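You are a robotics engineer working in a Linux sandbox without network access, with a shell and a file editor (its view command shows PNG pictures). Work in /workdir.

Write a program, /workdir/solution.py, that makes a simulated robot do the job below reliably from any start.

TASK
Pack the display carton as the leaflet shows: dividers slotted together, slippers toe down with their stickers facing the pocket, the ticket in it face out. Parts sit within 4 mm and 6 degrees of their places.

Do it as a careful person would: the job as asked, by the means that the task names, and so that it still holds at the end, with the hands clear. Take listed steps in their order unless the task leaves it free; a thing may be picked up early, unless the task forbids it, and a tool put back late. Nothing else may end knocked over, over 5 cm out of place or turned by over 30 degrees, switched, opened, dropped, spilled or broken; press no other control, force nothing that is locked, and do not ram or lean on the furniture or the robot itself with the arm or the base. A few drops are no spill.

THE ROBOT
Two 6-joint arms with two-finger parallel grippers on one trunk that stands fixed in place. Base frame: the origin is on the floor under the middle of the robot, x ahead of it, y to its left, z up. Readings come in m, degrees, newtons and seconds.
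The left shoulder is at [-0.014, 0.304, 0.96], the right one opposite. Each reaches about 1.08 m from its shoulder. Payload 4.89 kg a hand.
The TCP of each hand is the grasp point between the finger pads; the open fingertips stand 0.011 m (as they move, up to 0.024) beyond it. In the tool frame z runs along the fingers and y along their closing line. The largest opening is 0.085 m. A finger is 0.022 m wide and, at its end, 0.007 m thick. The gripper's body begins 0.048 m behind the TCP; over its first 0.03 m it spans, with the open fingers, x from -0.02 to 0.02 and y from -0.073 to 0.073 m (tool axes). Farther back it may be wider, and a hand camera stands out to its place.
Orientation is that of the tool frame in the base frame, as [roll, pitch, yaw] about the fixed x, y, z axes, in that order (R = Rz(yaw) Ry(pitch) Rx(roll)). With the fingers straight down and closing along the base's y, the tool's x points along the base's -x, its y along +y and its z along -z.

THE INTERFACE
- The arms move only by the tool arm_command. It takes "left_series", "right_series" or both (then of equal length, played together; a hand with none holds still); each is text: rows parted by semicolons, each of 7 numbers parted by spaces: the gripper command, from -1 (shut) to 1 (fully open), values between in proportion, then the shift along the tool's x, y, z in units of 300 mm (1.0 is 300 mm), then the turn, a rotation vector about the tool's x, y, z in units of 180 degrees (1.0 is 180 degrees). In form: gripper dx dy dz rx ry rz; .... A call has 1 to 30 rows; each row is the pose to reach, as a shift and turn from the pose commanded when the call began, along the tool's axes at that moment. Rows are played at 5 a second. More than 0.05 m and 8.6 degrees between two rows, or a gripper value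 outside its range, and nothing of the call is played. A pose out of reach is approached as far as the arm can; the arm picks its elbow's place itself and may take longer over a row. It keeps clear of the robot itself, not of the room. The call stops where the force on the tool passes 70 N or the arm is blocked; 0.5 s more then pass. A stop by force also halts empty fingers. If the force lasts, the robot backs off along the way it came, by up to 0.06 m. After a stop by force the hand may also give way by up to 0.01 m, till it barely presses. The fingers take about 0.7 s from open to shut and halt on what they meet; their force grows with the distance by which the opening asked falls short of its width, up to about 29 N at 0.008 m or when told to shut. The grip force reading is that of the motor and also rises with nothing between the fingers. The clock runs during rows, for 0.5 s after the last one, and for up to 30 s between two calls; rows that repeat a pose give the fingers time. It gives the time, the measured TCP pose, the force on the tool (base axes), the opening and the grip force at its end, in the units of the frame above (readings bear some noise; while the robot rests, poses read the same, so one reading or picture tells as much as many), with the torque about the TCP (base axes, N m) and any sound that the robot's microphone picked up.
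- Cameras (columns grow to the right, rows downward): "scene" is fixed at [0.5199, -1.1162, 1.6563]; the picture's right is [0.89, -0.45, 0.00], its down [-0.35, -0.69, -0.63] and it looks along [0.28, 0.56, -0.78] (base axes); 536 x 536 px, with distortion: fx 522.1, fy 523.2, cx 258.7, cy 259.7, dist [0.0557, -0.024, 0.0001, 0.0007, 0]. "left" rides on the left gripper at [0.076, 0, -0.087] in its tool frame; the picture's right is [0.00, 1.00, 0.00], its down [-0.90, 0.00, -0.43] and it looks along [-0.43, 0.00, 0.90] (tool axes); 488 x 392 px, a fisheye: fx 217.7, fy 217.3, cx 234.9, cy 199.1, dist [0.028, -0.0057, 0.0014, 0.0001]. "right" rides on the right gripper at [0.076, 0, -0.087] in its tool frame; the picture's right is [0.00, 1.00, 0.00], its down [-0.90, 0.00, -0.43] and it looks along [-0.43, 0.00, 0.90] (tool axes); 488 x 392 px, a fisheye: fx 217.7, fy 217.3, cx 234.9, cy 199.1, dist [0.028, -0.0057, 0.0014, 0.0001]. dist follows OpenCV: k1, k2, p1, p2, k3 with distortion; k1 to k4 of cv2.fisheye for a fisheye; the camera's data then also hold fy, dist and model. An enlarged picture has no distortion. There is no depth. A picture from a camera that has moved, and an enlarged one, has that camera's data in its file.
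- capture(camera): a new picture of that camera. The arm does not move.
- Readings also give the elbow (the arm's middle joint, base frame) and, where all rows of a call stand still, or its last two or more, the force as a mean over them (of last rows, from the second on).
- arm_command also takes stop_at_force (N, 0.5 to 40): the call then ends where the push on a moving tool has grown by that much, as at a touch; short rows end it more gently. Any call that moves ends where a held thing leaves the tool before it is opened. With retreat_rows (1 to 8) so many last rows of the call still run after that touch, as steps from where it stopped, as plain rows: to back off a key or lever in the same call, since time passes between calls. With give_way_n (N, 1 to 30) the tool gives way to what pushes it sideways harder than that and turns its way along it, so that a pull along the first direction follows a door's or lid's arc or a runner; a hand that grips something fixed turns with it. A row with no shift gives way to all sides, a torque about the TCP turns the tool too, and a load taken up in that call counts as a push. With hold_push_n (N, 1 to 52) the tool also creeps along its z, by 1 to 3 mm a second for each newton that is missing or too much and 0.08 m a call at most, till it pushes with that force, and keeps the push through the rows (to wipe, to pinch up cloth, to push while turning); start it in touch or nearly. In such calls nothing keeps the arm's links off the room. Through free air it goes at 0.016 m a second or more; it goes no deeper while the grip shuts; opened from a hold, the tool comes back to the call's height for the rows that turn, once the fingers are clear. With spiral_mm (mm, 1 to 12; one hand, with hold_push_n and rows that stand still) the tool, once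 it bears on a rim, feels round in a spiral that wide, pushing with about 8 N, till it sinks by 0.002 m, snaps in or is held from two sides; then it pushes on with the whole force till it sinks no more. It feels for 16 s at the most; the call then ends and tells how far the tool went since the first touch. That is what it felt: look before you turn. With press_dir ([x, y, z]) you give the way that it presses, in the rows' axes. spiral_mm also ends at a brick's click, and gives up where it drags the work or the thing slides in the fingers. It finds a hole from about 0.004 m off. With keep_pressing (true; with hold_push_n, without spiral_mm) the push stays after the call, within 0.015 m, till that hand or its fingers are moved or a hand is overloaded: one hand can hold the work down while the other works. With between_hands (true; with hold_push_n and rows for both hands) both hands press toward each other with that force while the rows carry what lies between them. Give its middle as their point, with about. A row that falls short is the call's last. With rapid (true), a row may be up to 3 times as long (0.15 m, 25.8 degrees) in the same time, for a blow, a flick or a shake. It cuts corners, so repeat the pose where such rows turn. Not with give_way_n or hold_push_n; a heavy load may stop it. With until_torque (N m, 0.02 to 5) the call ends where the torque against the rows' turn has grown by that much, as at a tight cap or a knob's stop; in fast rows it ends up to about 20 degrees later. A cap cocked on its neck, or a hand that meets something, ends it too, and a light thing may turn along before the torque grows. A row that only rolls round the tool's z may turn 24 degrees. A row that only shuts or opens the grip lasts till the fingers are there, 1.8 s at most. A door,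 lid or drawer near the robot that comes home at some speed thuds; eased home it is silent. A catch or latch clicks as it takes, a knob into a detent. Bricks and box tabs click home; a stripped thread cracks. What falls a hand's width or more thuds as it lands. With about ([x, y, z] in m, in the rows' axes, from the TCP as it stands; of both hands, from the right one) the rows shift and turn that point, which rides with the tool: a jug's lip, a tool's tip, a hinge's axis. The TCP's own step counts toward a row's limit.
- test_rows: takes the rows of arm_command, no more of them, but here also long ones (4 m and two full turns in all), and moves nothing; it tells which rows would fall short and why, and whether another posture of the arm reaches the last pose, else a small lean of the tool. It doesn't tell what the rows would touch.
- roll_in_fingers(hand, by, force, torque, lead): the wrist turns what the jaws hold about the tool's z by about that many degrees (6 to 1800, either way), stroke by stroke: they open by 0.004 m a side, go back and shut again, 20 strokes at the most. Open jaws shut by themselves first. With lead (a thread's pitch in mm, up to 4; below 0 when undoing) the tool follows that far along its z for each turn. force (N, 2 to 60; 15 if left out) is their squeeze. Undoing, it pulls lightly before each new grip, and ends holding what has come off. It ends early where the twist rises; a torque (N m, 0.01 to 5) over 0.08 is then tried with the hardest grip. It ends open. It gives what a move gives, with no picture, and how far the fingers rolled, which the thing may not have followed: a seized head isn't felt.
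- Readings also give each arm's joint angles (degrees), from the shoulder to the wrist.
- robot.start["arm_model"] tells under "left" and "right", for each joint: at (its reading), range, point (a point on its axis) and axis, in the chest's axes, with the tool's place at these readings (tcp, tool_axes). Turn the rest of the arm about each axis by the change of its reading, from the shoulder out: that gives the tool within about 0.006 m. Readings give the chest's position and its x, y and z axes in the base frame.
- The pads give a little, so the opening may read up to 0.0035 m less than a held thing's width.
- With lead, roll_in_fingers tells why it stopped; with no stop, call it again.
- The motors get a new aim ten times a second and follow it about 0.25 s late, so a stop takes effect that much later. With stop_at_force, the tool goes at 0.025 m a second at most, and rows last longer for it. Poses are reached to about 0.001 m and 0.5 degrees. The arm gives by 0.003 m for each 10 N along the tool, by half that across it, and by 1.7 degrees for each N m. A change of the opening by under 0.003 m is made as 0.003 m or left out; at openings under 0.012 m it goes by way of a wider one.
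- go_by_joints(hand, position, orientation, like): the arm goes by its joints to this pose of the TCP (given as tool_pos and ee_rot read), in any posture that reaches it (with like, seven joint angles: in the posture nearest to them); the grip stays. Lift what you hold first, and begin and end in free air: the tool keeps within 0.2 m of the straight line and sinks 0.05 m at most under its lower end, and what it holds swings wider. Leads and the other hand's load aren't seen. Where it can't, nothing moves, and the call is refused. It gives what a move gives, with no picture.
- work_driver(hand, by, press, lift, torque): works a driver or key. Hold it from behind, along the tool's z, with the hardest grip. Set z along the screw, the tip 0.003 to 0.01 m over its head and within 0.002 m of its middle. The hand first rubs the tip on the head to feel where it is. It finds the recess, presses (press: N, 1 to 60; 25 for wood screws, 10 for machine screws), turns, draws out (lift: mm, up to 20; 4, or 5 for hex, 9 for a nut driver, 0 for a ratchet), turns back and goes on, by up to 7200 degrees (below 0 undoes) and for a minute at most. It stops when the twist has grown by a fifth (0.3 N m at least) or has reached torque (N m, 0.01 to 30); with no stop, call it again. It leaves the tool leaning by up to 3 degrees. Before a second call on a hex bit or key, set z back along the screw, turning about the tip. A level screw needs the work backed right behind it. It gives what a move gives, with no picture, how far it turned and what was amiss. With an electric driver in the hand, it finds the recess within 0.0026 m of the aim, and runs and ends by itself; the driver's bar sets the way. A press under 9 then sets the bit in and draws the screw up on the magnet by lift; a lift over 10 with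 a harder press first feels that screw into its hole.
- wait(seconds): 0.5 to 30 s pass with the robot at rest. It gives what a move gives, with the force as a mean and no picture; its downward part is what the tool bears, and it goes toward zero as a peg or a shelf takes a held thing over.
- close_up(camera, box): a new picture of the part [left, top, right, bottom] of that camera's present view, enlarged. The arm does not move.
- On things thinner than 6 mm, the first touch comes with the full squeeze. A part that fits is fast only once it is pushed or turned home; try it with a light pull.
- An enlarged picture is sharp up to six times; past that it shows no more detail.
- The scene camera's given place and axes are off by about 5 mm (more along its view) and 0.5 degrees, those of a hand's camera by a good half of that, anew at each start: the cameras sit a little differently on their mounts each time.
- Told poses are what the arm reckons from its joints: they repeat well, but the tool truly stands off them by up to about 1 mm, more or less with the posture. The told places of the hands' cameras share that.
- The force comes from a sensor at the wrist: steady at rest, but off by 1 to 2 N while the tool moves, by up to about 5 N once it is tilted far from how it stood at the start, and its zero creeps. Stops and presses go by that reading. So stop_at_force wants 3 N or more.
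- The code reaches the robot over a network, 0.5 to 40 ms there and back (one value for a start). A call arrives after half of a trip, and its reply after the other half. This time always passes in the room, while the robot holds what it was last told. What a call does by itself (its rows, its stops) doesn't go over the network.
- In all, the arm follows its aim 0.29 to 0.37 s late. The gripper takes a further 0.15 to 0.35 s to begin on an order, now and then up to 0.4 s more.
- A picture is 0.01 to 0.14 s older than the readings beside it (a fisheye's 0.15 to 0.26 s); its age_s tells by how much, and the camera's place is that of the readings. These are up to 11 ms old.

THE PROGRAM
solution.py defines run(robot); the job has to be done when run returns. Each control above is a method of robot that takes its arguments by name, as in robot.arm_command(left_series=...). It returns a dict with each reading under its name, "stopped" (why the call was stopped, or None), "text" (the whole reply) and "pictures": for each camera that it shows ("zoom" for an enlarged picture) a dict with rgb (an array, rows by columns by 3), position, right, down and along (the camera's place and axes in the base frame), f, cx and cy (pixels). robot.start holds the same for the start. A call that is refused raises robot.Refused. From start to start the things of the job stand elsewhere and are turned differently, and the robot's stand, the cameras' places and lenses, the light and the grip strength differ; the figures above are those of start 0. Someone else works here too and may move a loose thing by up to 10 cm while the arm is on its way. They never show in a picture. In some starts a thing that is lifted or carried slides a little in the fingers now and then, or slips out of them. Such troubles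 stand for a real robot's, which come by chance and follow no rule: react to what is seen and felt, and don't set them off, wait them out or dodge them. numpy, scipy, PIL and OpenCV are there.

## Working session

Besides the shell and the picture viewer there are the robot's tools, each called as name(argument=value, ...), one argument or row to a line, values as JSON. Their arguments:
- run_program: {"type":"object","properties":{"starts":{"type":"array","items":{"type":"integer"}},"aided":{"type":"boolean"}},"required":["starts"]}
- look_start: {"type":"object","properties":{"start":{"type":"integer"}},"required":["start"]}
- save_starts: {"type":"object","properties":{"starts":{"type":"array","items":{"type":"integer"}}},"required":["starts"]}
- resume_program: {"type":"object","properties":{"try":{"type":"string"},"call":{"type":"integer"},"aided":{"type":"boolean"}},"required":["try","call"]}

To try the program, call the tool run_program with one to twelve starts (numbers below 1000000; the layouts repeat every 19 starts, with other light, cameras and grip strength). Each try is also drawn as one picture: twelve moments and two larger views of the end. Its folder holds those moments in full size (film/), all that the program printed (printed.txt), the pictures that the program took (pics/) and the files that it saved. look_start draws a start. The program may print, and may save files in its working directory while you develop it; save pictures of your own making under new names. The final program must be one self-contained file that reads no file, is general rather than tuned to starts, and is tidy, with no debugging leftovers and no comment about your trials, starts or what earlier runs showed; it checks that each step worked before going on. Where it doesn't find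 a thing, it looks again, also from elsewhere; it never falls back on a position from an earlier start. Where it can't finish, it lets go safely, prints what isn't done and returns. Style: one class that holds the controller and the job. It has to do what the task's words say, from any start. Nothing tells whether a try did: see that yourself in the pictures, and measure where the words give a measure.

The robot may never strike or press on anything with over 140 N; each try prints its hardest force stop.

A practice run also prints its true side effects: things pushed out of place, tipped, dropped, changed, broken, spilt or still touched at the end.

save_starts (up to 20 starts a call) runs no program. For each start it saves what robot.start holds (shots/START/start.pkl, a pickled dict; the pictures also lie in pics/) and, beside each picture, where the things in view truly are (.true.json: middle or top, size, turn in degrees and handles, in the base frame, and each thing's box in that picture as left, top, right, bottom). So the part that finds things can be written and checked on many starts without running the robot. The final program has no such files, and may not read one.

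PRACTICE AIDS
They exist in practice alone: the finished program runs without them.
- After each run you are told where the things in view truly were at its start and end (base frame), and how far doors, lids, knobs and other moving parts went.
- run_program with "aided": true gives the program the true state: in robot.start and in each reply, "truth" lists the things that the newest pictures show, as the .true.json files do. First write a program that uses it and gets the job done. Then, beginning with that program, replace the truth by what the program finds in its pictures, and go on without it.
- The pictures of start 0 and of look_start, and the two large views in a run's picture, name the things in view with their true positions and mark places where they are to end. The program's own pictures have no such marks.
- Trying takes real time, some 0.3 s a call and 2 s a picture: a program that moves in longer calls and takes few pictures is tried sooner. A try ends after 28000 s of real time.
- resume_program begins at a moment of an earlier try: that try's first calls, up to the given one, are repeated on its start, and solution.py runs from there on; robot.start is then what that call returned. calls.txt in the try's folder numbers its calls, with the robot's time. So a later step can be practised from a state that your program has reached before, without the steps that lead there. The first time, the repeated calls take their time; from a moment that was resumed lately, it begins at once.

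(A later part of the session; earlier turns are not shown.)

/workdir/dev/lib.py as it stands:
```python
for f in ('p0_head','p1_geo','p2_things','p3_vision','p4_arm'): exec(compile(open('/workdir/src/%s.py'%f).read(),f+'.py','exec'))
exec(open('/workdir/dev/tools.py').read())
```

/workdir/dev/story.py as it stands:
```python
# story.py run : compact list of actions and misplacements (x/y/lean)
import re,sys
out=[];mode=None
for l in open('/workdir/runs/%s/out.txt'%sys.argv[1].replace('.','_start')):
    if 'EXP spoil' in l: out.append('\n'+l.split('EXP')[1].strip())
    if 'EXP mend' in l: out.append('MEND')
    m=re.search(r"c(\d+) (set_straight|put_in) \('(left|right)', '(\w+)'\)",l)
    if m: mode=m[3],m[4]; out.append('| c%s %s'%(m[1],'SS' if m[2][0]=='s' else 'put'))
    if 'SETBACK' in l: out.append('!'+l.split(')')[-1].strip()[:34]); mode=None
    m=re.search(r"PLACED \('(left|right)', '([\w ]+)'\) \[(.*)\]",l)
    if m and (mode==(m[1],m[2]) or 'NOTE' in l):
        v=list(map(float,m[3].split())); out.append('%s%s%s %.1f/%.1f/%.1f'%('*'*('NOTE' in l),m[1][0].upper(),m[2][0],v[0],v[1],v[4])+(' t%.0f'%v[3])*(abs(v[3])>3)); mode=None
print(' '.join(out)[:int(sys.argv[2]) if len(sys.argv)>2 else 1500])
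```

run_program(
  starts=[62,63,64,97,98,99,120,121,122,123,124,125],
  aided=true,
)

```text
start 62: the program ran to its end; ended at 806 s after 430 calls; force stops 0; side effects: none; picture: runs/054_start62/film.png
truly, at the start (base frame, m): display carton middle [0.897, -0.443, 0.782], turned 88.0 degrees; long divider middle [0.738, -0.47, 0.786], turned -90.0 degrees; size ticket middle [0.648, -0.547, 0.789], turned -90.0 degrees; short divider middle [0.693, -0.393, 0.786], turned -90.0 degrees; short divider middle [0.693, -0.547, 0.786], turned -90.0 degrees; short divider middle [0.648, -0.393, 0.786], turned -90.0 degrees; left yellow toddler slipper middle [0.987, -0.103, 0.766], turned 94.0 degrees; right yellow toddler slipper middle [0.711, -0.703, 0.766], turned -80.0 degrees; left pink toddler slipper middle [0.679, -0.852, 0.766], turned -70.0 degrees; right pink toddler slipper middle [0.889, -0.224, 0.766], turned -88.0 degrees; left blue toddler slipper middle [0.894, -0.677, 0.766], turned -94.0 degrees; right blue toddler slipper middle [0.692, -0.254, 0.766], turned -99.0 degrees; left green toddler slipper middle [0.676, -0.11, 0.766], turned 28.0 degrees; right green toddler slipper middle [0.99, -0.807, 0.766], turned 82.0 degrees; hinge pin middle [0.679, 0.11, 0.757], turned -90.0 degrees; cartridge fuse middle [0.675, 0.184, 0.759], turned -90.0 degrees
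truly, at the end (base frame, m): display carton middle [0.893, -0.444, 0.782], turned -92.0 degrees; long divider middle [0.897, -0.444, 0.782], turned -92.0 degrees; size ticket middle [0.831, -0.441, 0.801], turned -92.0 degrees; short divider middle [0.898, -0.444, 0.782], turned -3.0 degrees; short divider middle [0.9, -0.375, 0.782], turned -3.0 degrees; short divider middle [0.894, -0.513, 0.782], turned -3.0 degrees; left yellow toddler slipper middle [0.93, -0.344, 0.82], turned 87.0 degrees; right yellow toddler slipper middle [0.872, -0.337, 0.819], turned 88.0 degrees; left pink toddler slipper middle [0.928, -0.413, 0.82], turned 87.0 degrees; right pink toddler slipper middle [0.87, -0.407, 0.82], turned 87.0 degrees; left blue toddler slipper middle [0.924, -0.482, 0.82], turned 88.0 degrees; right blue toddler slipper middle [0.868, -0.477, 0.82], turned 87.0 degrees; left green toddler slipper middle [0.923, -0.55, 0.82], turned 88.0 degrees; right green toddler slipper middle [0.864, -0.543, 0.819], turned 87.0 degrees; insulating bar middle [0.74, 0.44, 0.765], turned -90.0 degrees
The carton is packed.

start 63: the program ran to its end; ended at 594 s after 309 calls; force stops 0; side effects: none; picture: runs/054_start63/film.png
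truly, at the start (base frame, m): display carton middle [0.908, -0.442, 0.782], turned -85.0 degrees; long divider middle [0.738, -0.42, 0.786], turned -90.0 degrees; size ticket middle [0.648, -0.497, 0.789], turned -90.0 degrees; short divider middle [0.693, -0.343, 0.786], turned -90.0 degrees; short divider middle [0.693, -0.497, 0.786], turned -90.0 degrees; short divider middle [0.648, -0.343, 0.786], turned -90.0 degrees; left yellow toddler slipper middle [0.977, -0.03, 0.766], turned -166.0 degrees; right yellow toddler slipper middle [0.672, -0.635, 0.766], turned -90.0 degrees; left pink toddler slipper middle [0.652, -0.774, 0.766], turned 179.0 degrees; right pink toddler slipper middle [0.906, -0.188, 0.766], turned -89.0 degrees; left blue toddler slipper middle [0.782, -0.787, 0.766], turned -67.0 degrees; right blue toddler slipper middle [0.722, -0.197, 0.766], turned -90.0 degrees; left green toddler slipper middle [0.697, -0.055, 0.766], turned -141.0 degrees; right green toddler slipper middle [0.991, -0.718, 0.766], turned -106.0 degrees; hinge pin middle [0.679, 0.16, 0.757], turned -90.0 degrees; cartridge fuse middle [0.675, 0.234, 0.759], turned -90.0 degrees
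truly, at the end (base frame, m): display carton middle [0.91, -0.441, 0.782], turned -85.0 degrees; long divider middle [0.913, -0.441, 0.782], turned -85.0 degrees; size ticket middle [0.848, -0.447, 0.801], turned -85.0 degrees; short divider middle [0.913, -0.44, 0.782], turned 5.0 degrees; short divider middle [0.907, -0.373, 0.782], turned 5.0 degrees; short divider middle [0.92, -0.51, 0.782], turned 5.0 degrees; left yellow toddler slipper middle [0.933, -0.337, 0.82], turned 95.0 degrees; right yellow toddler slipper middle [0.874, -0.339, 0.82], turned 95.0 degrees; left pink toddler slipper middle [0.939, -0.403, 0.82], turned 95.0 degrees; right pink toddler slipper middle [0.882, -0.41, 0.82], turned 95.0 degrees; left blue toddler slipper middle [0.947, -0.473, 0.82], turned 95.0 degrees; right blue toddler slipper middle [0.886, -0.476, 0.82], turned 95.0 degrees; left green toddler slipper middle [0.951, -0.543, 0.82], turned 95.0 degrees; right green toddler slipper middle [0.894, -0.545, 0.82], turned 95.0 degrees; insulating bar middle [0.74, 0.49, 0.765], turned -90.0 degrees
The carton is packed.

start 64: the program ran to its end; ended at 713 s after 384 calls; force stops 0; side effects: none; picture: runs/054_start64/film.png
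truly, at the start (base frame, m): display carton middle [0.906, -0.43, 0.782], turned -95.0 degrees; long divider middle [0.738, -0.42, 0.786], turned -90.0 degrees; size ticket middle [0.648, -0.497, 0.789], turned -90.0 degrees; short divider middle [0.693, -0.343, 0.786], turned -90.0 degrees; short divider middle [0.693, -0.497, 0.786], turned -90.0 degrees; short divider middle [0.648, -0.343, 0.786], turned -90.0 degrees; left yellow toddler slipper middle [0.966, -0.099, 0.766], turned 94.0 degrees; right yellow toddler slipper middle [0.71, -0.635, 0.766], turned -90.0 degrees; left pink toddler slipper middle [0.741, -0.778, 0.766], turned 56.0 degrees; right pink toddler slipper middle [0.91, -0.223, 0.766], turned -99.0 degrees; left blue toddler slipper middle [0.884, -0.642, 0.766], turned -85.0 degrees; right blue toddler slipper middle [0.716, -0.154, 0.766], turned -116.0 degrees; left green toddler slipper middle [0.728, 0.01, 0.766], turned 163.0 degrees; right green toddler slipper middle [1.063, -0.788, 0.766], turned -159.0 degrees; hinge pin middle [0.679, 0.16, 0.757], turned -90.0 degrees; cartridge fuse middle [0.675, 0.234, 0.759], turned -90.0 degrees
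truly, at the end (base frame, m): display carton middle [0.907, -0.429, 0.782], turned -96.0 degrees; long divider middle [0.911, -0.43, 0.782], turned -96.0 degrees; size ticket middle [0.845, -0.423, 0.801], turned -96.0 degrees; short divider middle [0.911, -0.43, 0.782], turned -6.0 degrees; short divider middle [0.918, -0.361, 0.782], turned -6.0 degrees; short divider middle [0.903, -0.499, 0.782], turned -6.0 degrees; left yellow toddler slipper middle [0.951, -0.332, 0.82], turned 85.0 degrees; right yellow toddler slipper middle [0.893, -0.322, 0.82], turned 84.0 degrees; left pink toddler slipper middle [0.944, -0.4, 0.82], turned 84.0 degrees; right pink toddler slipper middle [0.886, -0.392, 0.82], turned 84.0 degrees; left blue toddler slipper middle [0.935, -0.469, 0.82], turned 84.0 degrees; right blue toddler slipper middle [0.878, -0.46, 0.82], turned 84.0 degrees; left green toddler slipper middle [0.928, -0.538, 0.82], turned 84.0 degrees; right green toddler slipper middle [1.166, -0.749, 0.766], turned -139.0 degrees; insulating bar middle [0.74, 0.49, 0.765], turned -90.0 degrees
Not packed: right green (there is no way to grip it)

start 97: the program ran to its end; ended at 570 s after 277 calls; force stops 0; side effects: none; picture: runs/054_start97/film.png
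truly, at the start (base frame, m): display carton middle [0.905, -0.449, 0.782], turned -90.0 degrees; long divider middle [0.738, -0.42, 0.786], turned -90.0 degrees; size ticket middle [0.648, -0.497, 0.789], turned -90.0 degrees; short divider middle [0.693, -0.343, 0.786], turned -90.0 degrees; short divider middle [0.693, -0.497, 0.786], turned -90.0 degrees; short divider middle [0.648, -0.343, 0.786], turned -90.0 degrees; left yellow toddler slipper middle [0.939, -0.024, 0.766], turned -78.0 degrees; right yellow toddler slipper middle [0.706, -0.645, 0.766], turned -85.0 degrees; left pink toddler slipper middle [0.73, -0.783, 0.766], turned -22.0 degrees; right pink toddler slipper middle [0.937, -0.137, 0.766], turned 84.0 degrees; left blue toddler slipper middle [0.903, -0.661, 0.766], turned -84.0 degrees; right blue toddler slipper middle [0.746, -0.159, 0.766], turned -74.0 degrees; left green toddler slipper middle [0.7, -0.03, 0.766], turned -94.0 degrees; right green toddler slipper middle [1.047, -0.765, 0.766], turned -97.0 degrees; hinge pin middle [0.679, 0.16, 0.757], turned -90.0 degrees; cartridge fuse middle [0.675, 0.234, 0.759], turned -90.0 degrees
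truly, at the end (base frame, m): display carton middle [0.907, -0.448, 0.782], turned -90.0 degrees; long divider middle [0.911, -0.448, 0.782], turned -90.0 degrees; size ticket middle [0.845, -0.448, 0.801], turned -90.0 degrees; short divider middle [0.911, -0.448, 0.782], turned -1.0 degrees; short divider middle [0.912, -0.379, 0.782], turned -1.0 degrees; short divider middle [0.912, -0.517, 0.782], turned 0.0 degrees; left yellow toddler slipper middle [0.94, -0.346, 0.82], turned 90.0 degrees; right yellow toddler slipper middle [0.883, -0.344, 0.82], turned 89.0 degrees; left pink toddler slipper middle [0.94, -0.415, 0.82], turned 90.0 degrees; right pink toddler slipper middle [0.881, -0.411, 0.82], turned 89.0 degrees; left blue toddler slipper middle [0.94, -0.484, 0.82], turned 90.0 degrees; right blue toddler slipper middle [0.882, -0.481, 0.82], turned 89.0 degrees; left green toddler slipper middle [0.94, -0.553, 0.82], turned 90.0 degrees; right green toddler slipper middle [0.881, -0.55, 0.82], turned 89.0 degrees; insulating bar middle [0.74, 0.49, 0.765], turned -90.0 degrees
The carton is packed.

start 98: the program ran to its end; ended at 627 s after 313 calls; force stops 0; side effects: none; picture: runs/054_start98/film.png
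truly, at the start (base frame, m): display carton middle [0.867, -0.401, 0.782], turned -92.0 degrees; long divider middle [0.738, -0.42, 0.786], turned -90.0 degrees; size ticket middle [0.648, -0.497, 0.789], turned -90.0 degrees; short divider middle [0.693, -0.343, 0.786], turned -90.0 degrees; short divider middle [0.693, -0.497, 0.786], turned -90.0 degrees; short divider middle [0.648, -0.343, 0.786], turned -90.0 degrees; left yellow toddler slipper middle [0.936, -0.069, 0.766], turned -96.0 degrees; right yellow toddler slipper middle [0.691, -0.652, 0.766], turned -88.0 degrees; left pink toddler slipper middle [0.753, -0.781, 0.766], turned 5.0 degrees; right pink toddler slipper middle [0.94, -0.172, 0.766], turned 96.0 degrees; left blue toddler slipper middle [0.893, -0.636, 0.766], turned -106.0 degrees; right blue toddler slipper middle [0.764, -0.193, 0.766], turned -99.0 degrees; left green toddler slipper middle [0.716, -0.052, 0.766], turned -58.0 degrees; right green toddler slipper middle [1.041, -0.763, 0.766], turned 83.0 degrees; hinge pin middle [0.68, 0.16, 0.757], turned -90.0 degrees; cartridge fuse middle [0.675, 0.234, 0.759], turned -90.0 degrees
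truly, at the end (base frame, m): display carton middle [0.871, -0.398, 0.782], turned -93.0 degrees; long divider middle [0.875, -0.398, 0.782], turned -93.0 degrees; size ticket middle [0.808, -0.395, 0.801], turned -93.0 degrees; short divider middle [0.875, -0.398, 0.782], turned -3.0 degrees; short divider middle [0.879, -0.329, 0.782], turned -3.0 degrees; short divider middle [0.871, -0.467, 0.782], turned -3.0 degrees; left yellow toddler slipper middle [0.909, -0.296, 0.82], turned 87.0 degrees; right yellow toddler slipper middle [0.849, -0.292, 0.82], turned 86.0 degrees; left pink toddler slipper middle [0.905, -0.364, 0.82], turned 88.0 degrees; right pink toddler slipper middle [0.846, -0.36, 0.82], turned 87.0 degrees; left blue toddler slipper middle [0.903, -0.433, 0.82], turned 87.0 degrees; right blue toddler slipper middle [0.842, -0.429, 0.82], turned 87.0 degrees; left green toddler slipper middle [0.898, -0.505, 0.82], turned 87.0 degrees; right green toddler slipper middle [0.839, -0.498, 0.82], turned 87.0 degrees; insulating bar middle [0.74, 0.49, 0.765], turned -90.0 degrees
The carton is packed.

start 99: the program ran to its end; ended at 831 s after 424 calls; force stops 0; side effects: none; picture: runs/054_start99/film.png
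truly, at the start (base frame, m): display carton middle [0.885, -0.406, 0.782], turned -70.0 degrees; long divider middle [0.738, -0.42, 0.786], turned -90.0 degrees; size ticket middle [0.648, -0.497, 0.789], turned -90.0 degrees; short divider middle [0.693, -0.343, 0.786], turned -90.0 degrees; short divider middle [0.693, -0.497, 0.786], turned -90.0 degrees; short divider middle [0.648, -0.343, 0.786], turned -90.0 degrees; left yellow toddler slipper middle [0.898, -0.059, 0.766], turned -104.0 degrees; right yellow toddler slipper middle [0.715, -0.665, 0.766], turned -97.0 degrees; left pink toddler slipper middle [0.712, -0.781, 0.766], turned -98.0 degrees; right pink toddler slipper middle [0.903, -0.181, 0.766], turned -102.0 degrees; left blue toddler slipper middle [0.908, -0.623, 0.766], turned -94.0 degrees; right blue toddler slipper middle [0.707, -0.196, 0.766], turned -87.0 degrees; left green toddler slipper middle [0.725, -0.064, 0.766], turned 88.0 degrees; right green toddler slipper middle [0.928, -0.758, 0.766], turned 86.0 degrees; hinge pin middle [0.679, 0.16, 0.757], turned -90.0 degrees; cartridge fuse middle [0.675, 0.234, 0.759], turned -90.0 degrees
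truly, at the end (base frame, m): display carton middle [0.89, -0.403, 0.782], turned -70.0 degrees; long divider middle [0.894, -0.402, 0.782], turned -70.0 degrees; size ticket middle [0.832, -0.425, 0.801], turned -70.0 degrees; short divider middle [0.894, -0.402, 0.782], turned 19.0 degrees; short divider middle [0.87, -0.337, 0.782], turned 19.0 degrees; short divider middle [0.918, -0.466, 0.782], turned 20.0 degrees; left yellow toddler slipper middle [0.887, -0.295, 0.82], turned 110.0 degrees; right yellow toddler slipper middle [0.83, -0.314, 0.82], turned 110.0 degrees; left pink toddler slipper middle [0.91, -0.361, 0.82], turned 110.0 degrees; right pink toddler slipper middle [0.853, -0.377, 0.82], turned 109.0 degrees; left blue toddler slipper middle [0.933, -0.423, 0.82], turned 110.0 degrees; right blue toddler slipper middle [0.877, -0.443, 0.82], turned 109.0 degrees; left green toddler slipper middle [0.956, -0.491, 0.82], turned 110.0 degrees; right green toddler slipper middle [0.902, -0.508, 0.82], turned 110.0 degrees; insulating bar middle [0.74, 0.49, 0.765], turned -90.0 degrees
The carton is packed.

start 120: the program ran to its end; ended at 540 s after 275 calls; force stops 0; side effects: none; picture: runs/054_start120/film.png
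truly, at the start (base frame, m): display carton middle [0.908, -0.442, 0.782], turned -85.0 degrees; long divider middle [0.738, -0.42, 0.786], turned -90.0 degrees; size ticket middle [0.648, -0.497, 0.789], turned -90.0 degrees; short divider middle [0.693, -0.343, 0.786], turned -90.0 degrees; short divider middle [0.693, -0.497, 0.786], turned -90.0 degrees; short divider middle [0.648, -0.343, 0.786], turned -90.0 degrees; left yellow toddler slipper middle [0.977, -0.03, 0.766], turned -166.0 degrees; right yellow toddler slipper middle [0.672, -0.635, 0.766], turned -90.0 degrees; left pink toddler slipper middle [0.652, -0.774, 0.766], turned 179.0 degrees; right pink toddler slipper middle [0.906, -0.188, 0.766], turned -89.0 degrees; left blue toddler slipper middle [0.782, -0.787, 0.766], turned -67.0 degrees; right blue toddler slipper middle [0.722, -0.197, 0.766], turned -90.0 degrees; left green toddler slipper middle [0.697, -0.055, 0.766], turned -141.0 degrees; right green toddler slipper middle [0.991, -0.718, 0.766], turned -106.0 degrees; hinge pin middle [0.679, 0.16, 0.757], turned -90.0 degrees; cartridge fuse middle [0.675, 0.234, 0.759], turned -90.0 degrees
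truly, at the end (base frame, m): display carton middle [0.91, -0.439, 0.782], turned -86.0 degrees; long divider middle [0.914, -0.439, 0.782], turned -85.0 degrees; size ticket middle [0.848, -0.443, 0.801], turned -86.0 degrees; short divider middle [0.914, -0.438, 0.782], turned 4.0 degrees; short divider middle [0.909, -0.369, 0.782], turned 4.0 degrees; short divider middle [0.92, -0.508, 0.782], turned 4.0 degrees; left yellow toddler slipper middle [0.935, -0.332, 0.82], turned 95.0 degrees; right yellow toddler slipper middle [0.876, -0.337, 0.82], turned 94.0 degrees; left pink toddler slipper middle [0.94, -0.401, 0.82], turned 95.0 degrees; right pink toddler slipper middle [0.881, -0.405, 0.82], turned 94.0 degrees; left blue toddler slipper middle [0.946, -0.474, 0.819], turned 94.0 degrees; right blue toddler slipper middle [0.888, -0.474, 0.82], turned 93.0 degrees; left green toddler slipper middle [0.951, -0.542, 0.82], turned 94.0 degrees; right green toddler slipper middle [0.893, -0.543, 0.82], turned 94.0 degrees; insulating bar middle [0.74, 0.49, 0.765], turned -90.0 degrees
The carton is packed.

start 121: the program ran to its end; ended at 632 s after 321 calls; force stops 0; side effects: none; picture: runs/054_start121/film.png
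truly, at the start (base frame, m): display carton middle [0.905, -0.43, 0.782], turned -95.0 degrees; long divider middle [0.738, -0.42, 0.786], turned -90.0 degrees; size ticket middle [0.648, -0.497, 0.789], turned -90.0 degrees; short divider middle [0.693, -0.343, 0.786], turned -90.0 degrees; short divider middle [0.693, -0.497, 0.786], turned -90.0 degrees; short divider middle [0.648, -0.343, 0.786], turned -90.0 degrees; left yellow toddler slipper middle [0.966, -0.099, 0.766], turned 94.0 degrees; right yellow toddler slipper middle [0.71, -0.636, 0.766], turned -90.0 degrees; left pink toddler slipper middle [0.741, -0.779, 0.766], turned 56.0 degrees; right pink toddler slipper middle [0.91, -0.223, 0.766], turned -99.0 degrees; left blue toddler slipper middle [0.883, -0.642, 0.766], turned -85.0 degrees; right blue toddler slipper middle [0.716, -0.154, 0.766], turned -116.0 degrees; left green toddler slipper middle [0.728, 0.009, 0.766], turned 163.0 degrees; right green toddler slipper middle [1.062, -0.788, 0.766], turned -159.0 degrees; hinge pin middle [0.68, 0.16, 0.757], turned -90.0 degrees; cartridge fuse middle [0.675, 0.234, 0.759], turned -90.0 degrees
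truly, at the end (base frame, m): display carton middle [0.907, -0.429, 0.782], turned -95.0 degrees; long divider middle [0.911, -0.429, 0.782], turned -95.0 degrees; size ticket middle [0.846, -0.423, 0.801], turned -95.0 degrees; short divider middle [0.911, -0.429, 0.782], turned -6.0 degrees; short divider middle [0.918, -0.361, 0.782], turned -6.0 degrees; short divider middle [0.904, -0.497, 0.782], turned -6.0 degrees; left yellow toddler slipper middle [0.95, -0.331, 0.82], turned 84.0 degrees; right yellow toddler slipper middle [0.891, -0.322, 0.82], turned 85.0 degrees; left pink toddler slipper middle [0.942, -0.397, 0.82], turned 85.0 degrees; right pink toddler slipper middle [0.886, -0.391, 0.82], turned 84.0 degrees; left blue toddler slipper middle [0.936, -0.467, 0.82], turned 85.0 degrees; right blue toddler slipper middle [0.879, -0.459, 0.82], turned 84.0 degrees; left green toddler slipper middle [0.931, -0.537, 0.82], turned 85.0 degrees; right green toddler slipper middle [0.872, -0.528, 0.82], turned 84.0 degrees; insulating bar middle [0.74, 0.49, 0.765], turned -90.0 degrees
The carton is packed.

start 122: the program ran to its end; ended at 584 s after 289 calls; force stops 0; side effects: none; picture: runs/054_start122/film.png
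truly, at the start (base frame, m): display carton middle [0.935, -0.472, 0.782], turned -93.0 degrees; long divider middle [0.788, -0.47, 0.786], turned -90.0 degrees; size ticket middle [0.698, -0.547, 0.789], turned -90.0 degrees; short divider middle [0.743, -0.393, 0.786], turned -90.0 degrees; short divider middle [0.743, -0.547, 0.786], turned -90.0 degrees; short divider middle [0.698, -0.393, 0.786], turned -90.0 degrees; left yellow toddler slipper middle [0.988, -0.096, 0.766], turned 179.0 degrees; right yellow toddler slipper middle [0.709, -0.728, 0.766], turned 7.0 degrees; left pink toddler slipper middle [0.772, -0.872, 0.766], turned -79.0 degrees; right pink toddler slipper middle [0.941, -0.238, 0.766], turned -101.0 degrees; left blue toddler slipper middle [0.945, -0.73, 0.766], turned -109.0 degrees; right blue toddler slipper middle [0.745, -0.244, 0.766], turned -102.0 degrees; left green toddler slipper middle [0.751, -0.084, 0.766], turned -6.0 degrees; right green toddler slipper middle [0.807, -0.713, 0.766], turned -3.0 degrees; hinge pin middle [0.729, 0.11, 0.757], turned -90.0 degrees; cartridge fuse middle [0.725, 0.184, 0.759], turned -90.0 degrees
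truly, at the end (base frame, m): display carton middle [0.936, -0.472, 0.782], turned -93.0 degrees; long divider middle [0.94, -0.472, 0.782], turned -93.0 degrees; size ticket middle [0.874, -0.468, 0.801], turned -93.0 degrees; short divider middle [0.94, -0.472, 0.782], turned -4.0 degrees; short divider middle [0.944, -0.403, 0.782], turned -4.0 degrees; short divider middle [0.936, -0.541, 0.782], turned -3.0 degrees; left yellow toddler slipper middle [0.974, -0.371, 0.82], turned 87.0 degrees; right yellow toddler slipper middle [0.916, -0.366, 0.82], turned 87.0 degrees; left pink toddler slipper middle [0.971, -0.44, 0.82], turned 87.0 degrees; right pink toddler slipper middle [0.911, -0.434, 0.82], turned 86.0 degrees; left blue toddler slipper middle [0.968, -0.51, 0.82], turned 87.0 degrees; right blue toddler slipper middle [0.909, -0.503, 0.82], turned 87.0 degrees; left green toddler slipper middle [0.964, -0.578, 0.82], turned 88.0 degrees; right green toddler slipper middle [0.906, -0.575, 0.82], turned 87.0 degrees
The carton is packed.

start 123: the program ran to its end; ended at 598 s after 303 calls; force stops 0; side effects: none; picture: runs/054_start123/film.png
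truly, at the start (base frame, m): display carton middle [0.878, -0.473, 0.782], turned -83.0 degrees; long divider middle [0.738, -0.47, 0.786], turned -90.0 degrees; size ticket middle [0.648, -0.547, 0.789], turned -90.0 degrees; short divider middle [0.693, -0.393, 0.786], turned -90.0 degrees; short divider middle [0.693, -0.547, 0.786], turned -90.0 degrees; short divider middle [0.648, -0.393, 0.786], turned -90.0 degrees; left yellow toddler slipper middle [0.969, -0.103, 0.766], turned -34.0 degrees; right yellow toddler slipper middle [0.722, -0.702, 0.766], turned -97.0 degrees; left pink toddler slipper middle [0.73, -0.833, 0.766], turned -86.0 degrees; right pink toddler slipper middle [0.884, -0.249, 0.766], turned 89.0 degrees; left blue toddler slipper middle [0.911, -0.689, 0.766], turned -92.0 degrees; right blue toddler slipper middle [0.693, -0.197, 0.766], turned -67.0 degrees; left green toddler slipper middle [0.746, -0.069, 0.766], turned 69.0 degrees; right green toddler slipper middle [0.967, -0.826, 0.766], turned -141.0 degrees; hinge pin middle [0.679, 0.11, 0.757], turned -90.0 degrees; cartridge fuse middle [0.675, 0.184, 0.759], turned -90.0 degrees
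truly, at the end (base frame, m): display carton middle [0.881, -0.472, 0.782], turned -83.0 degrees; long divider middle [0.885, -0.472, 0.782], turned -83.0 degrees; size ticket middle [0.819, -0.48, 0.801], turned -83.0 degrees; short divider middle [0.885, -0.471, 0.782], turned 7.0 degrees; short divider middle [0.876, -0.403, 0.782], turned 7.0 degrees; short divider middle [0.894, -0.54, 0.782], turned 7.0 degrees; left yellow toddler slipper middle [0.9, -0.366, 0.82], turned 97.0 degrees; right yellow toddler slipper middle [0.843, -0.372, 0.82], turned 97.0 degrees; left pink toddler slipper middle [0.909, -0.435, 0.82], turned 98.0 degrees; right pink toddler slipper middle [0.852, -0.44, 0.82], turned 97.0 degrees; left blue toddler slipper middle [0.918, -0.502, 0.82], turned 97.0 degrees; right blue toddler slipper middle [0.86, -0.508, 0.82], turned 97.0 degrees; left green toddler slipper middle [0.928, -0.573, 0.82], turned 97.0 degrees; right green toddler slipper middle [0.868, -0.577, 0.82], turned 97.0 degrees; insulating bar middle [0.74, 0.44, 0.765], turned -90.0 degrees
The carton is packed.

start 124: the program ran to its end; ended at 606 s after 304 calls; force stops 0; side effects: none; picture: runs/054_start124/film.png
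truly, at the start (base frame, m): display carton middle [0.876, -0.428, 0.782], turned -82.0 degrees; long divider middle [0.738, -0.42, 0.786], turned -90.0 degrees; size ticket middle [0.648, -0.497, 0.789], turned -90.0 degrees; short divider middle [0.693, -0.343, 0.786], turned -90.0 degrees; short divider middle [0.693, -0.497, 0.786], turned -90.0 degrees; short divider middle [0.648, -0.343, 0.786], turned -90.0 degrees; left yellow toddler slipper middle [0.985, -0.04, 0.766], turned -142.0 degrees; right yellow toddler slipper middle [0.684, -0.654, 0.766], turned -84.0 degrees; left pink toddler slipper middle [0.741, -0.789, 0.766], turned -178.0 degrees; right pink toddler slipper middle [0.918, -0.207, 0.766], turned -83.0 degrees; left blue toddler slipper middle [0.896, -0.639, 0.766], turned -88.0 degrees; right blue toddler slipper middle [0.701, -0.209, 0.766], turned -98.0 degrees; left green toddler slipper middle [0.808, -0.069, 0.766], turned 128.0 degrees; right green toddler slipper middle [1.006, -0.782, 0.766], turned -16.0 degrees; hinge pin middle [0.679, 0.16, 0.757], turned -90.0 degrees; cartridge fuse middle [0.675, 0.234, 0.759], turned -90.0 degrees
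truly, at the end (base frame, m): display carton middle [0.878, -0.429, 0.782], turned -83.0 degrees; long divider middle [0.882, -0.429, 0.782], turned -83.0 degrees; size ticket middle [0.817, -0.437, 0.801], turned -82.0 degrees; short divider middle [0.882, -0.428, 0.782], turned 7.0 degrees; short divider middle [0.873, -0.36, 0.782], turned 7.0 degrees; short divider middle [0.892, -0.497, 0.782], turned 7.0 degrees; left yellow toddler slipper middle [0.897, -0.322, 0.82], turned 97.0 degrees; right yellow toddler slipper middle [0.84, -0.329, 0.82], turned 97.0 degrees; left pink toddler slipper middle [0.907, -0.39, 0.82], turned 97.0 degrees; right pink toddler slipper middle [0.849, -0.396, 0.82], turned 97.0 degrees; left blue toddler slipper middle [0.916, -0.461, 0.82], turned 97.0 degrees; right blue toddler slipper middle [0.858, -0.465, 0.82], turned 97.0 degrees; left green toddler slipper middle [0.925, -0.529, 0.82], turned 97.0 degrees; right green toddler slipper middle [0.867, -0.534, 0.82], turned 97.0 degrees; insulating bar middle [0.74, 0.49, 0.765], turned -90.0 degrees
The carton is packed.

start 125: the program ran to its end; ended at 729 s after 379 calls; force stops 0; side effects: none; picture: runs/054_start125/film.png
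truly, at the start (base frame, m): display carton middle [0.949, -0.376, 0.782], turned -94.0 degrees; long divider middle [0.788, -0.42, 0.786], turned -90.0 degrees; size ticket middle [0.698, -0.497, 0.789], turned -90.0 degrees; short divider middle [0.743, -0.343, 0.786], turned -90.0 degrees; short divider middle [0.743, -0.497, 0.786], turned -90.0 degrees; short divider middle [0.698, -0.343, 0.786], turned -90.0 degrees; left yellow toddler slipper middle [0.965, -0.006, 0.766], turned 38.0 degrees; right yellow toddler slipper middle [0.77, -0.648, 0.766], turned -98.0 degrees; left pink toddler slipper middle [0.749, -0.79, 0.766], turned -111.0 degrees; right pink toddler slipper middle [0.933, -0.148, 0.766], turned 76.0 degrees; left blue toddler slipper middle [0.949, -0.602, 0.766], turned -111.0 degrees; right blue toddler slipper middle [0.741, -0.147, 0.766], turned -88.0 degrees; left green toddler slipper middle [0.785, 0.002, 0.766], turned 48.0 degrees; right green toddler slipper middle [0.896, -0.79, 0.766], turned -4.0 degrees; hinge pin middle [0.729, 0.16, 0.757], turned -90.0 degrees; cartridge fuse middle [0.725, 0.234, 0.759], turned -90.0 degrees
truly, at the end (base frame, m): display carton middle [0.922, -0.374, 0.782], turned -95.0 degrees; long divider middle [0.925, -0.375, 0.782], turned -94.0 degrees; size ticket middle [0.86, -0.369, 0.801], turned -95.0 degrees; short divider middle [0.925, -0.375, 0.782], turned -5.0 degrees; short divider middle [0.93, -0.305, 0.782], turned -5.0 degrees; short divider middle [0.92, -0.443, 0.782], turned -5.0 degrees; left yellow toddler slipper middle [0.961, -0.273, 0.82], turned 85.0 degrees; right yellow toddler slipper middle [0.904, -0.268, 0.82], turned 85.0 degrees; left pink toddler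 slipper middle [0.957, -0.344, 0.82], turned 86.0 degrees; right pink toddler slipper middle [0.899, -0.336, 0.82], turned 85.0 degrees; left blue toddler slipper middle [0.952, -0.411, 0.82], turned 85.0 degrees; right blue toddler slipper middle [0.894, -0.406, 0.82], turned 85.0 degrees; left green toddler slipper middle [0.947, -0.482, 0.82], turned 85.0 degrees; right green toddler slipper middle [0.889, -0.474, 0.82], turned 85.0 degrees
The carton is packed.
```

```bash
cd /workdir; python dev/fin.py 054; for d in runs/054*; do echo -n "${d##*start}:$(grep -c ' set_straight (' $d/out.txt) "; done; echo; grep -h "SETBACK" runs/054*/out.txt | cut -c7-110 | sed 's/^c[0-9]* //' | sort | uniq -c; grep "MOVED right green\|SETBACK\|relay" runs/054_start64/out.txt | cut -c1-170 | tail -12; sed -n 1,58p src/p4_arm.py; sed -n 140,160p src/p4_arm.py
```

```text
l g true [1.8 0.2] [0.5 0.8] err [ 0.3 -0.2] [0.4 0.3] rot [-0.3 -1.2  0.2] [0.2 0.7 0.3]
l b true [0.9 0.2] [1.4 0.6] err [ 0.1 -0.1] [0.4 0.4] rot [-0.4 -2.4 -0.1] [0.2 1.3 0.4]
l p true [ 0.5 -0.2] [1.2 0.5] err [-0.   0.1] [0.5 0.4] rot [-0.4 -3.   0.3] [0.2 1.  0.3]
l y true [ 0.7 -0.2] [1.1 0.8] err [-0.3  0.3] [0.6 0.5] rot [-0.5 -2.9  0. ] [0.3 0.9 0.4]
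r y true [-1.1 -0.7] [0.6 0.8] err [0.1 0.3] [0.4 0.4] rot [-0.2  1.1 -0.2] [0.2 0.9 0.3]
r p true [-1.6 -0.6] [0.9 1. ] err [0.1 0.2] [0.4 0.4] rot [-0.1  1.6 -0.2] [0.2 0.8 0.4]
r b true [-1.4 -0.4] [0.5 0.9] err [0.5 0.2] [0.5 0.4] rot [-0.3  1.7 -0.2] [0.2 0.7 0.4]
r g true [-1.2 -0.3] [1.  0.7] err [ 0.5 -0. ] [0.3 0.4] rot [-0.3  1.9 -0.1] [0.2 1.4 0.3]
54_start120 lb true [ 3.3  0.  -0.5] seen [ 3.  -0.1  0.3 -0.4  1.  -0.6]
054_start62 rg true [-3.4 -0.4 -0.5] seen [-2.7 -0.2  0.3 -0.2 -1.7 -0.3]
[1.5 2.1 2.6 2.9 3.3 3.4] 88
120:0 121:0 122:1 123:0 124:1 125:0 62:8 63:2 64:2 97:0 98:1 99:2 
      2 SETBACK in approach_slipper ('left', 'blue') it is not where it was
      1 SETBACK in approach_slipper ('right', 'green') it is not where it was
      1 SETBACK in approach_slipper ('right', 'pink') it is not where it was
      1 SETBACK in line_up ('right', 'blue') the arm did not arrive (stopped in row 7 (right hand): the hel
      1 SETBACK in line_up ('right', 'pink') the arm did not arrive (stopped in row 7 (right hand): the hel
      1 SETBACK in line_up ('short', 'divider 1') the arm did not arrive (stopped in row 7 (right hand): the
      1 SETBACK in put_in ('left', 'blue') it did not come up
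      3 SETBACK in relay_slipper ('right', 'green') it did not come up
      5 SETBACK in relay_slipper ('right', 'green') there is no way to grip it
  528 c269 MOVED right green toddler slipper [1.084, -0.791, 0.766] -138.0 -> [1.166, -0.749, 0.766] -139.0 0 [0.74, 0.792] tool [1.01, -0.73, 0.82]
  536 c270 SETBACK in approach_slipper ('right', 'green') it is not where it was
  604 c314 relay_slipper ('right', 'green')
  604 c314 SETBACK in relay_slipper ('right', 'green') there is no way to grip it
  620 c324 relay_slipper ('right', 'green')
  620 c324 SETBACK in relay_slipper ('right', 'green') there is no way to grip it
  634 c334 relay_slipper ('right', 'green')
  634 c334 SETBACK in relay_slipper ('right', 'green') there is no way to grip it
  649 c344 relay_slipper ('right', 'green')
  649 c344 SETBACK in relay_slipper ('right', 'green') there is no way to grip it
  664 c354 relay_slipper ('right', 'green')
  664 c354 SETBACK in relay_slipper ('right', 'green') there is no way to grip it

# ---------------------------------------------------------------- arms and obstacles

DOWN = np.diag([-1.0, 1.0, -1.0])
MOVING_JOINTS = [0, 1, 3, 4, 5, 6]


def read_arm(start, side):
    told, chest = start["arm_model"][side], frame(start["chest position"], start["chest axes"])
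    at, limits, points, axes = (np.array(told[key], float)[MOVING_JOINTS]
                                for key in ("at", "range", "point", "axis"))
    points[5] = points[4] + ((points[5] - points[4]) @ axes[4]) * axes[4]
    return {"at": at, "limits": limits, "points": apply(chest, points), "axes": unit(axes) @ chest[:3, :3].T,
            "tool": chest @ frame(told["tcp"], told["tool_axes"])}


def forward(arm, joints):
    """The tool's pose and the places of the joints."""
    moved, places = np.eye(4), []
    for point, axis, change in zip(arm["points"], arm["axes"], joints - arm["at"]):
        places.append(apply(moved, point))
        moved = moved @ pivot(point, axis, change)
    return moved @ arm["tool"], np.array(places)


def joints_for(arm, tool, spare=1.0):
    """The elbow-up joint angles for a tool pose; None where too little is to spare to the limits."""
    (base, shoulder, elbow, _, wrist, knuckle), axes = arm["points"], arm["axes"]
    across, motion = axes[1], tool @ inverse(arm["tool"])
    offset = np.cross(unit((wrist - knuckle) * (1, 1, 0)), base - knuckle)[2]
    before, after = (heading(v) - np.degrees(np.arcsin(np.clip(offset / np.hypot(*v[:2]), -1, 1)))
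                     for v in (knuckle - base, apply(motion, knuckle) - base))
    pan = (after - before) * axes[0][2]
    motion = pivot(base, axes[0], -pan) @ motion
    ahead = motion[:3, :3] @ axes[5]
    pitch = angle_about(across, axes[5], ahead)
    pitched = pivot(wrist, across, pitch)[:3, :3]
    upper, lower, span = (v - (v @ across) * across for v in (
        elbow - shoulder, wrist - elbow, apply(motion, knuckle) + pitched @ (wrist - knuckle) - shoulder))
    cosine = (span @ span - upper @ upper - lower @ lower) / (2 * np.sqrt((upper @ upper) * (lower @ lower)))
    if abs(cosine) > 1.002 - 0.022 * spare:
        return None
    bent = angle_about(across, upper, lower)
    bend = np.sign(bent) * np.degrees(np.arccos(np.clip(cosine, -1, 1))) - bent
    lift = angle_about(across, upper + pivot(elbow, across, bend)[:3, :3] @ lower, span)
    nod = angle_about(axes[4], axes[5], pitched.T @ ahead)
    rest = pivot(knuckle, axes[4], -nod)[:3, :3] @ pitched.T @ motion[:3, :3]
    joints = arm["at"] + [pan, lift, bend * (axes[2] @ across), (pitch - lift - bend) * (axes[3] @ across),
                          nod, angle_about(axes[5], axes[4], rest @ axes[4])]
    low, high = arm["limits"].T
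    joints = (joints - low + 4) % 360 + low - 4
    within = np.all((joints > low - 1 + 3 * spare) & (joints < high + 1 - 3 * spare))
    return joints if within and abs(ahead @ across) < 1 - 0.05 * spare else None


def fingertip(opening):
    """How far the fingertips stand beyond the TCP."""
    return np.interp(opening, (0, 0.03, 0.06, 0.085), (0.024, 0.023, 0.0185, 0.011))


def any_grasps(T):
    """Tool poses (in its own frame) and openings that grip a slipper at T from above, the surest first."""
    found, up = [], T[2, :3]
    ways = [(0, 0), *itertools.product((12, 24, 36, 48, 58, 66), range(0, 360, 15))]
    for (rank, (y, z, axis, opening)), (lean, toward) in itertools.product(enumerate(HOLDS), ways):
        along = pointing(0, lean, toward)[:, 2] @ T[:3, :3]
        square, level = unit(np.eye(3)[axis] - along[axis] * along), unit(np.cross(along, up))
        lines = [square, level] if lean and abs(square @ level) < 0.99 else [square]
        for across, short in itertools.product(lines, (0.003, 0.009, 0.015)):
            askew, slope = 1 - across[axis] ** 2, abs(across @ up - across[axis] * up[axis])
            slips_off = axis == 1 and across[1] * across[2] > 0.08  # the strap slopes down to the toe
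            if askew < (0.52 if rank == 2 else 0.18) and slope < (0.13 if rank == 2 else 0.42) and not slips_off:
                doubt = 0.4 * min(rank, 2) + 7 * askew + along[2] + 30 * short
                found += [(doubt, backed(pose((0, y, z), np.c_[np.cross(side, along), side, along]), short), opening)
                          for side in (across, -across)]
    return [item[1:] for item in sorted(found, key=lambda item: item[0])]


@functools.cache
```

View /workdir/runs/054_start64/film.png

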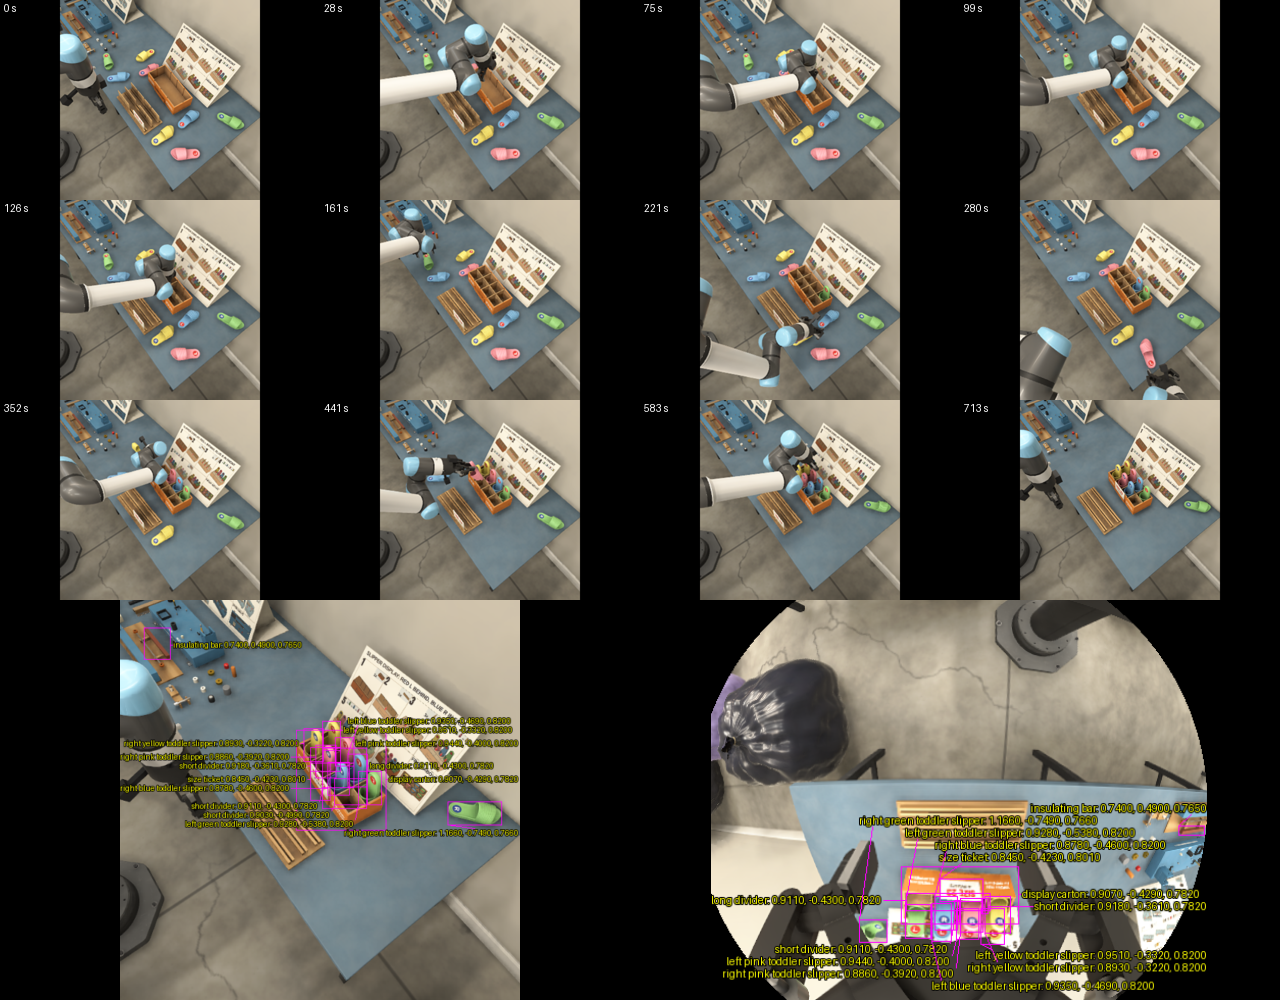

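```bash
cd /workdir && awk '{c=substr($2,2)+0} (c>=225&&c<=272)' runs/054_start64/out.txt | grep -v "fit \|sits_well\|PLACED\|inspect\|survey\|find_sl\|arrange\|empty_hand" | cut -c1-170 | tail -32; grep -c "did not come up" runs/054*/out.txt | grep -v ":0"; cat dev/off.py
```

```text
  467 c233 close_on ('right', 'blue') (0.018, 0.048)
  473 c235   opening 30.8 18.0 [ 0.4  0.2 -1.  -0.1 -0.  -0. ]
  473 c235 put_in ('right', 'blue')
  474 c236 line_up ('right', 'blue')
  480 c237 measure_held ('right', 'blue')
  489 c244 let_go_in_place ('right', 'blue')
  489 c244 release 0.058
  490 c246 MOVED right blue toddler slipper [0.876, -0.466, 0.82] 84.0 -> [0.877, -0.46, 0.82] 84.0 90 [0.743, 0.896] tool [0.87, -0.46, 0.87]
  498 c250 pack_part ('right', 'green')
  498 c250 take_slipper ('right', 'green')
  498 c250 relay_slipper ('right', 'green')
  498 c250 open_grasps ('right', 'green') 0.01
  498 c250 spot_for ('right', 'green')
  498 c250 open_grasps ('right', 'green')
  498 c250 spot_for ('right', 'green')
  498 c250 approach_slipper ('right', 'green') 0.08
  503 c252 close_on ('right', 'green') (0.004, 0.066)
  507 c254 MOVED right green toddler slipper [1.063, -0.788, 0.766] -159.0 -> [1.077, -0.791, 0.768] -151.0 2 [0.739, 0.797] tool [1.04, -0.74, 0.77]
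  509 c254   opening 37.2 18.3 [-31.5 -15.6  -5.8  -0.4  -0.1  38.9]
  509 c255 MOVED right green toddler slipper [1.077, -0.791, 0.768] -151.0 -> [1.084, -0.791, 0.766] -138.0 1 [0.739, 0.792] tool [1.04, -0.74, 0.8]
  509 c255 STOP row 4 (right hand): the held thing left the tool; the comma [-1.1, 0.3, -0.8] 0.0
  512 c256 SETBACK in relay_slipper ('right', 'green') it did not come up
  512 c256 recover ('right', 'green')
  528 c268 pack_part ('right', 'green')
  528 c268 take_slipper ('right', 'green')
  528 c268 relay_slipper ('right', 'green')
  528 c268 open_grasps ('right', 'green') 0.01
  528 c268 spot_for ('right', 'green')
  528 c268 approach_slipper ('right', 'green') 0.08
  528 c269 MOVED right green toddler slipper [1.084, -0.791, 0.766] -138.0 -> [1.166, -0.749, 0.766] -139.0 0 [0.74, 0.792] tool [1.01, -0.73, 0.82]
  536 c270 SETBACK in approach_slipper ('right', 'green') it is not where it was
  536 c270 recover ('right', 'green')
runs/054_start121/out.txt:2
runs/054_start122/out.txt:1
runs/054_start64/out.txt:1
exec(open('/workdir/dev/lib.py').read())
exec(compile(open('/workdir/src/p5_control.py').read(),'p5_control.py','exec'))
class _R: Refused=KeyError
def packer(run,call=10**9):
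    D=load(run); r=_R(); r.start=D['start']; p=Packer(r)
    c,state,ov=([s for s in D['states'] if s[0]<=call] or D['states'][:1])[-1]
    p.__dict__.update(pickle.loads(state)); p.overview=[getpic(D,i,T) for i,T in ov]; p.D=D
    return p
def why(p,tool,opening,*without):
    j=joints_for(p.arms['right'],tool)
    if j is None: return 'reach'
    names=['bench','unseen','leaflet','rack','carton',*p.packed,*p.loose]; B=np.vstack([moved_balls(tool,hand_balls(opening)),link_balls(forward(p.arms['right'],j)[1])])
    g=[(clearance(B[:,None],p.obstacles(*[m for m in names if m!=n])),n) for n in names if n not in without]
    c,n=min(g,key=lambda a:a[0].min()); return '%s b%d %.1f'%(n,c.argmin(),c.min()*1000)
```

```bash
cd /workdir && python dev/story.py 054.62 2500 | sed -E 's/\| c[0-9]+ SS /|/g; s/\| c[0-9]+ put /+/g'; python dev/var.py 054 | sed -n 3,11p | cut -c1-200
```

```text
+Lg 1.8/-0.3/-2.1 +Lb 1.9/-1.1/-3.1 +Lp 2.0/-0.4/-1.9 +Ly 2.3/0.1/-1.3 +Ry -2.2/-1.3/0.2 +Rp -2.2/-0.9/-0.1 +Rb -1.9/-0.1/0.9 +Rg -1.1/0.0/1.8 *Ry -3.0/-2.0/-2.8 *Rp -3.8/-1.4/-2.8 |Ry -1.4/0.2/0.7 |Rp -0.1/0.8/2.0 *Ly 5.7/-1.1/3.5 |Ly 1.6/0.3/-2.4 *Lp 3.6/-0.6/0.5 |Lp 1.4/1.3/-2.0 *Rb -4.0/-0.9/-2.9 |Rb -0.9/1.4/1.4 *Lb 3.3/-1.6/0.5 *Lp -5.3/1.7/-7.4 |Lb 2.5/-0.3/-2.5 |Lp 1.7/0.7/-1.9 *Lg 3.4/-0.8/0.3 |Lg 2.1/1.1/-1.8
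ly 10 first [ 1.5 -0.   2.4] [0.5 0.5 0.6] last [-0.1 -0.2  3. ] [1.5 0.4 1.3] lean pct [0.8 1.7 2.7 3.9 4.9 5.4] corr dlean~Ry 0.09
lp 10 first [ 1.5 -0.1  2.6] [0.3 0.7 0.3] last [0.3 0.  3.2] [1.2 0.5 1.2] lean pct [0.6 1.8 2.3 4.  4.4 4.6] corr dlean~Ry -0.11
lb 10 first [2.  0.1 2. ] [0.3 0.6 1. ] last [ 1.1 -0.1  2.4] [1.6 0.7 1.7] lean pct [-1.  -0.2  1.4  3.   3.8  5. ] corr dlean~Ry -0.13
lg 10 first [ 1.4 -0.   1.9] [0.3 0.5 0.6] last [ 2.3 -0.3  1.1] [0.4 0.5 0.8] lean pct [0.1 0.1 0.3 1.5 2.2 2.2] corr dlean~Ry -0.10
ry 10 first [ 1.6 -0.3  1.8] [0.4 0.9 0.6] last [ 0.8 -0.4  1.4] [0.7 0.8 1.3] lean pct [-2.8  0.4  1.   1.6  1.8  2.2] corr dlean~Ry 0.16
rp 10 first [ 1.7 -0.5  2.2] [0.4 1.  1. ] last [ 1.7 -0.8  1.9] [0.8 1.  1.4] lean pct [-2.8  0.3  1.5  2.   2.2  2.3] corr dlean~Ry 0.22
rb 10 first [ 1.5 -0.4  2. ] [0.4 0.8 0.4] last [ 0.9 -0.3  1.5] [0.4 0.4 0.9] lean pct [-0.1  0.5  0.9  2.2  2.4  3. ] corr dlean~Ry 0.09
rg 10 first [ 1.4 -0.1  2.3] [0.3 0.8 0.6] last [ 0.8 -0.3  1.8] [0.4 0.7 0.6] lean pct [0.8 1.3 1.4 2.1 2.7 3. ] corr dlean~Ry -0.34
054.120 lb 2.2/-0.1>3.0/-1.0; 054.120 lp 1.1/3.0>-1.3/4.6; 054.120 ly 0.7/3.5>-2.3/4.8; 054.122 lb 1.7/3.1>-0.7/5.0; 054.124 lg 1.4/1.5>3.2/0.2; 054.62 ry 2.2/0.2>3.0/-2.8; 054.62 rp 2.2/-0.1>3.8/-2.8
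```

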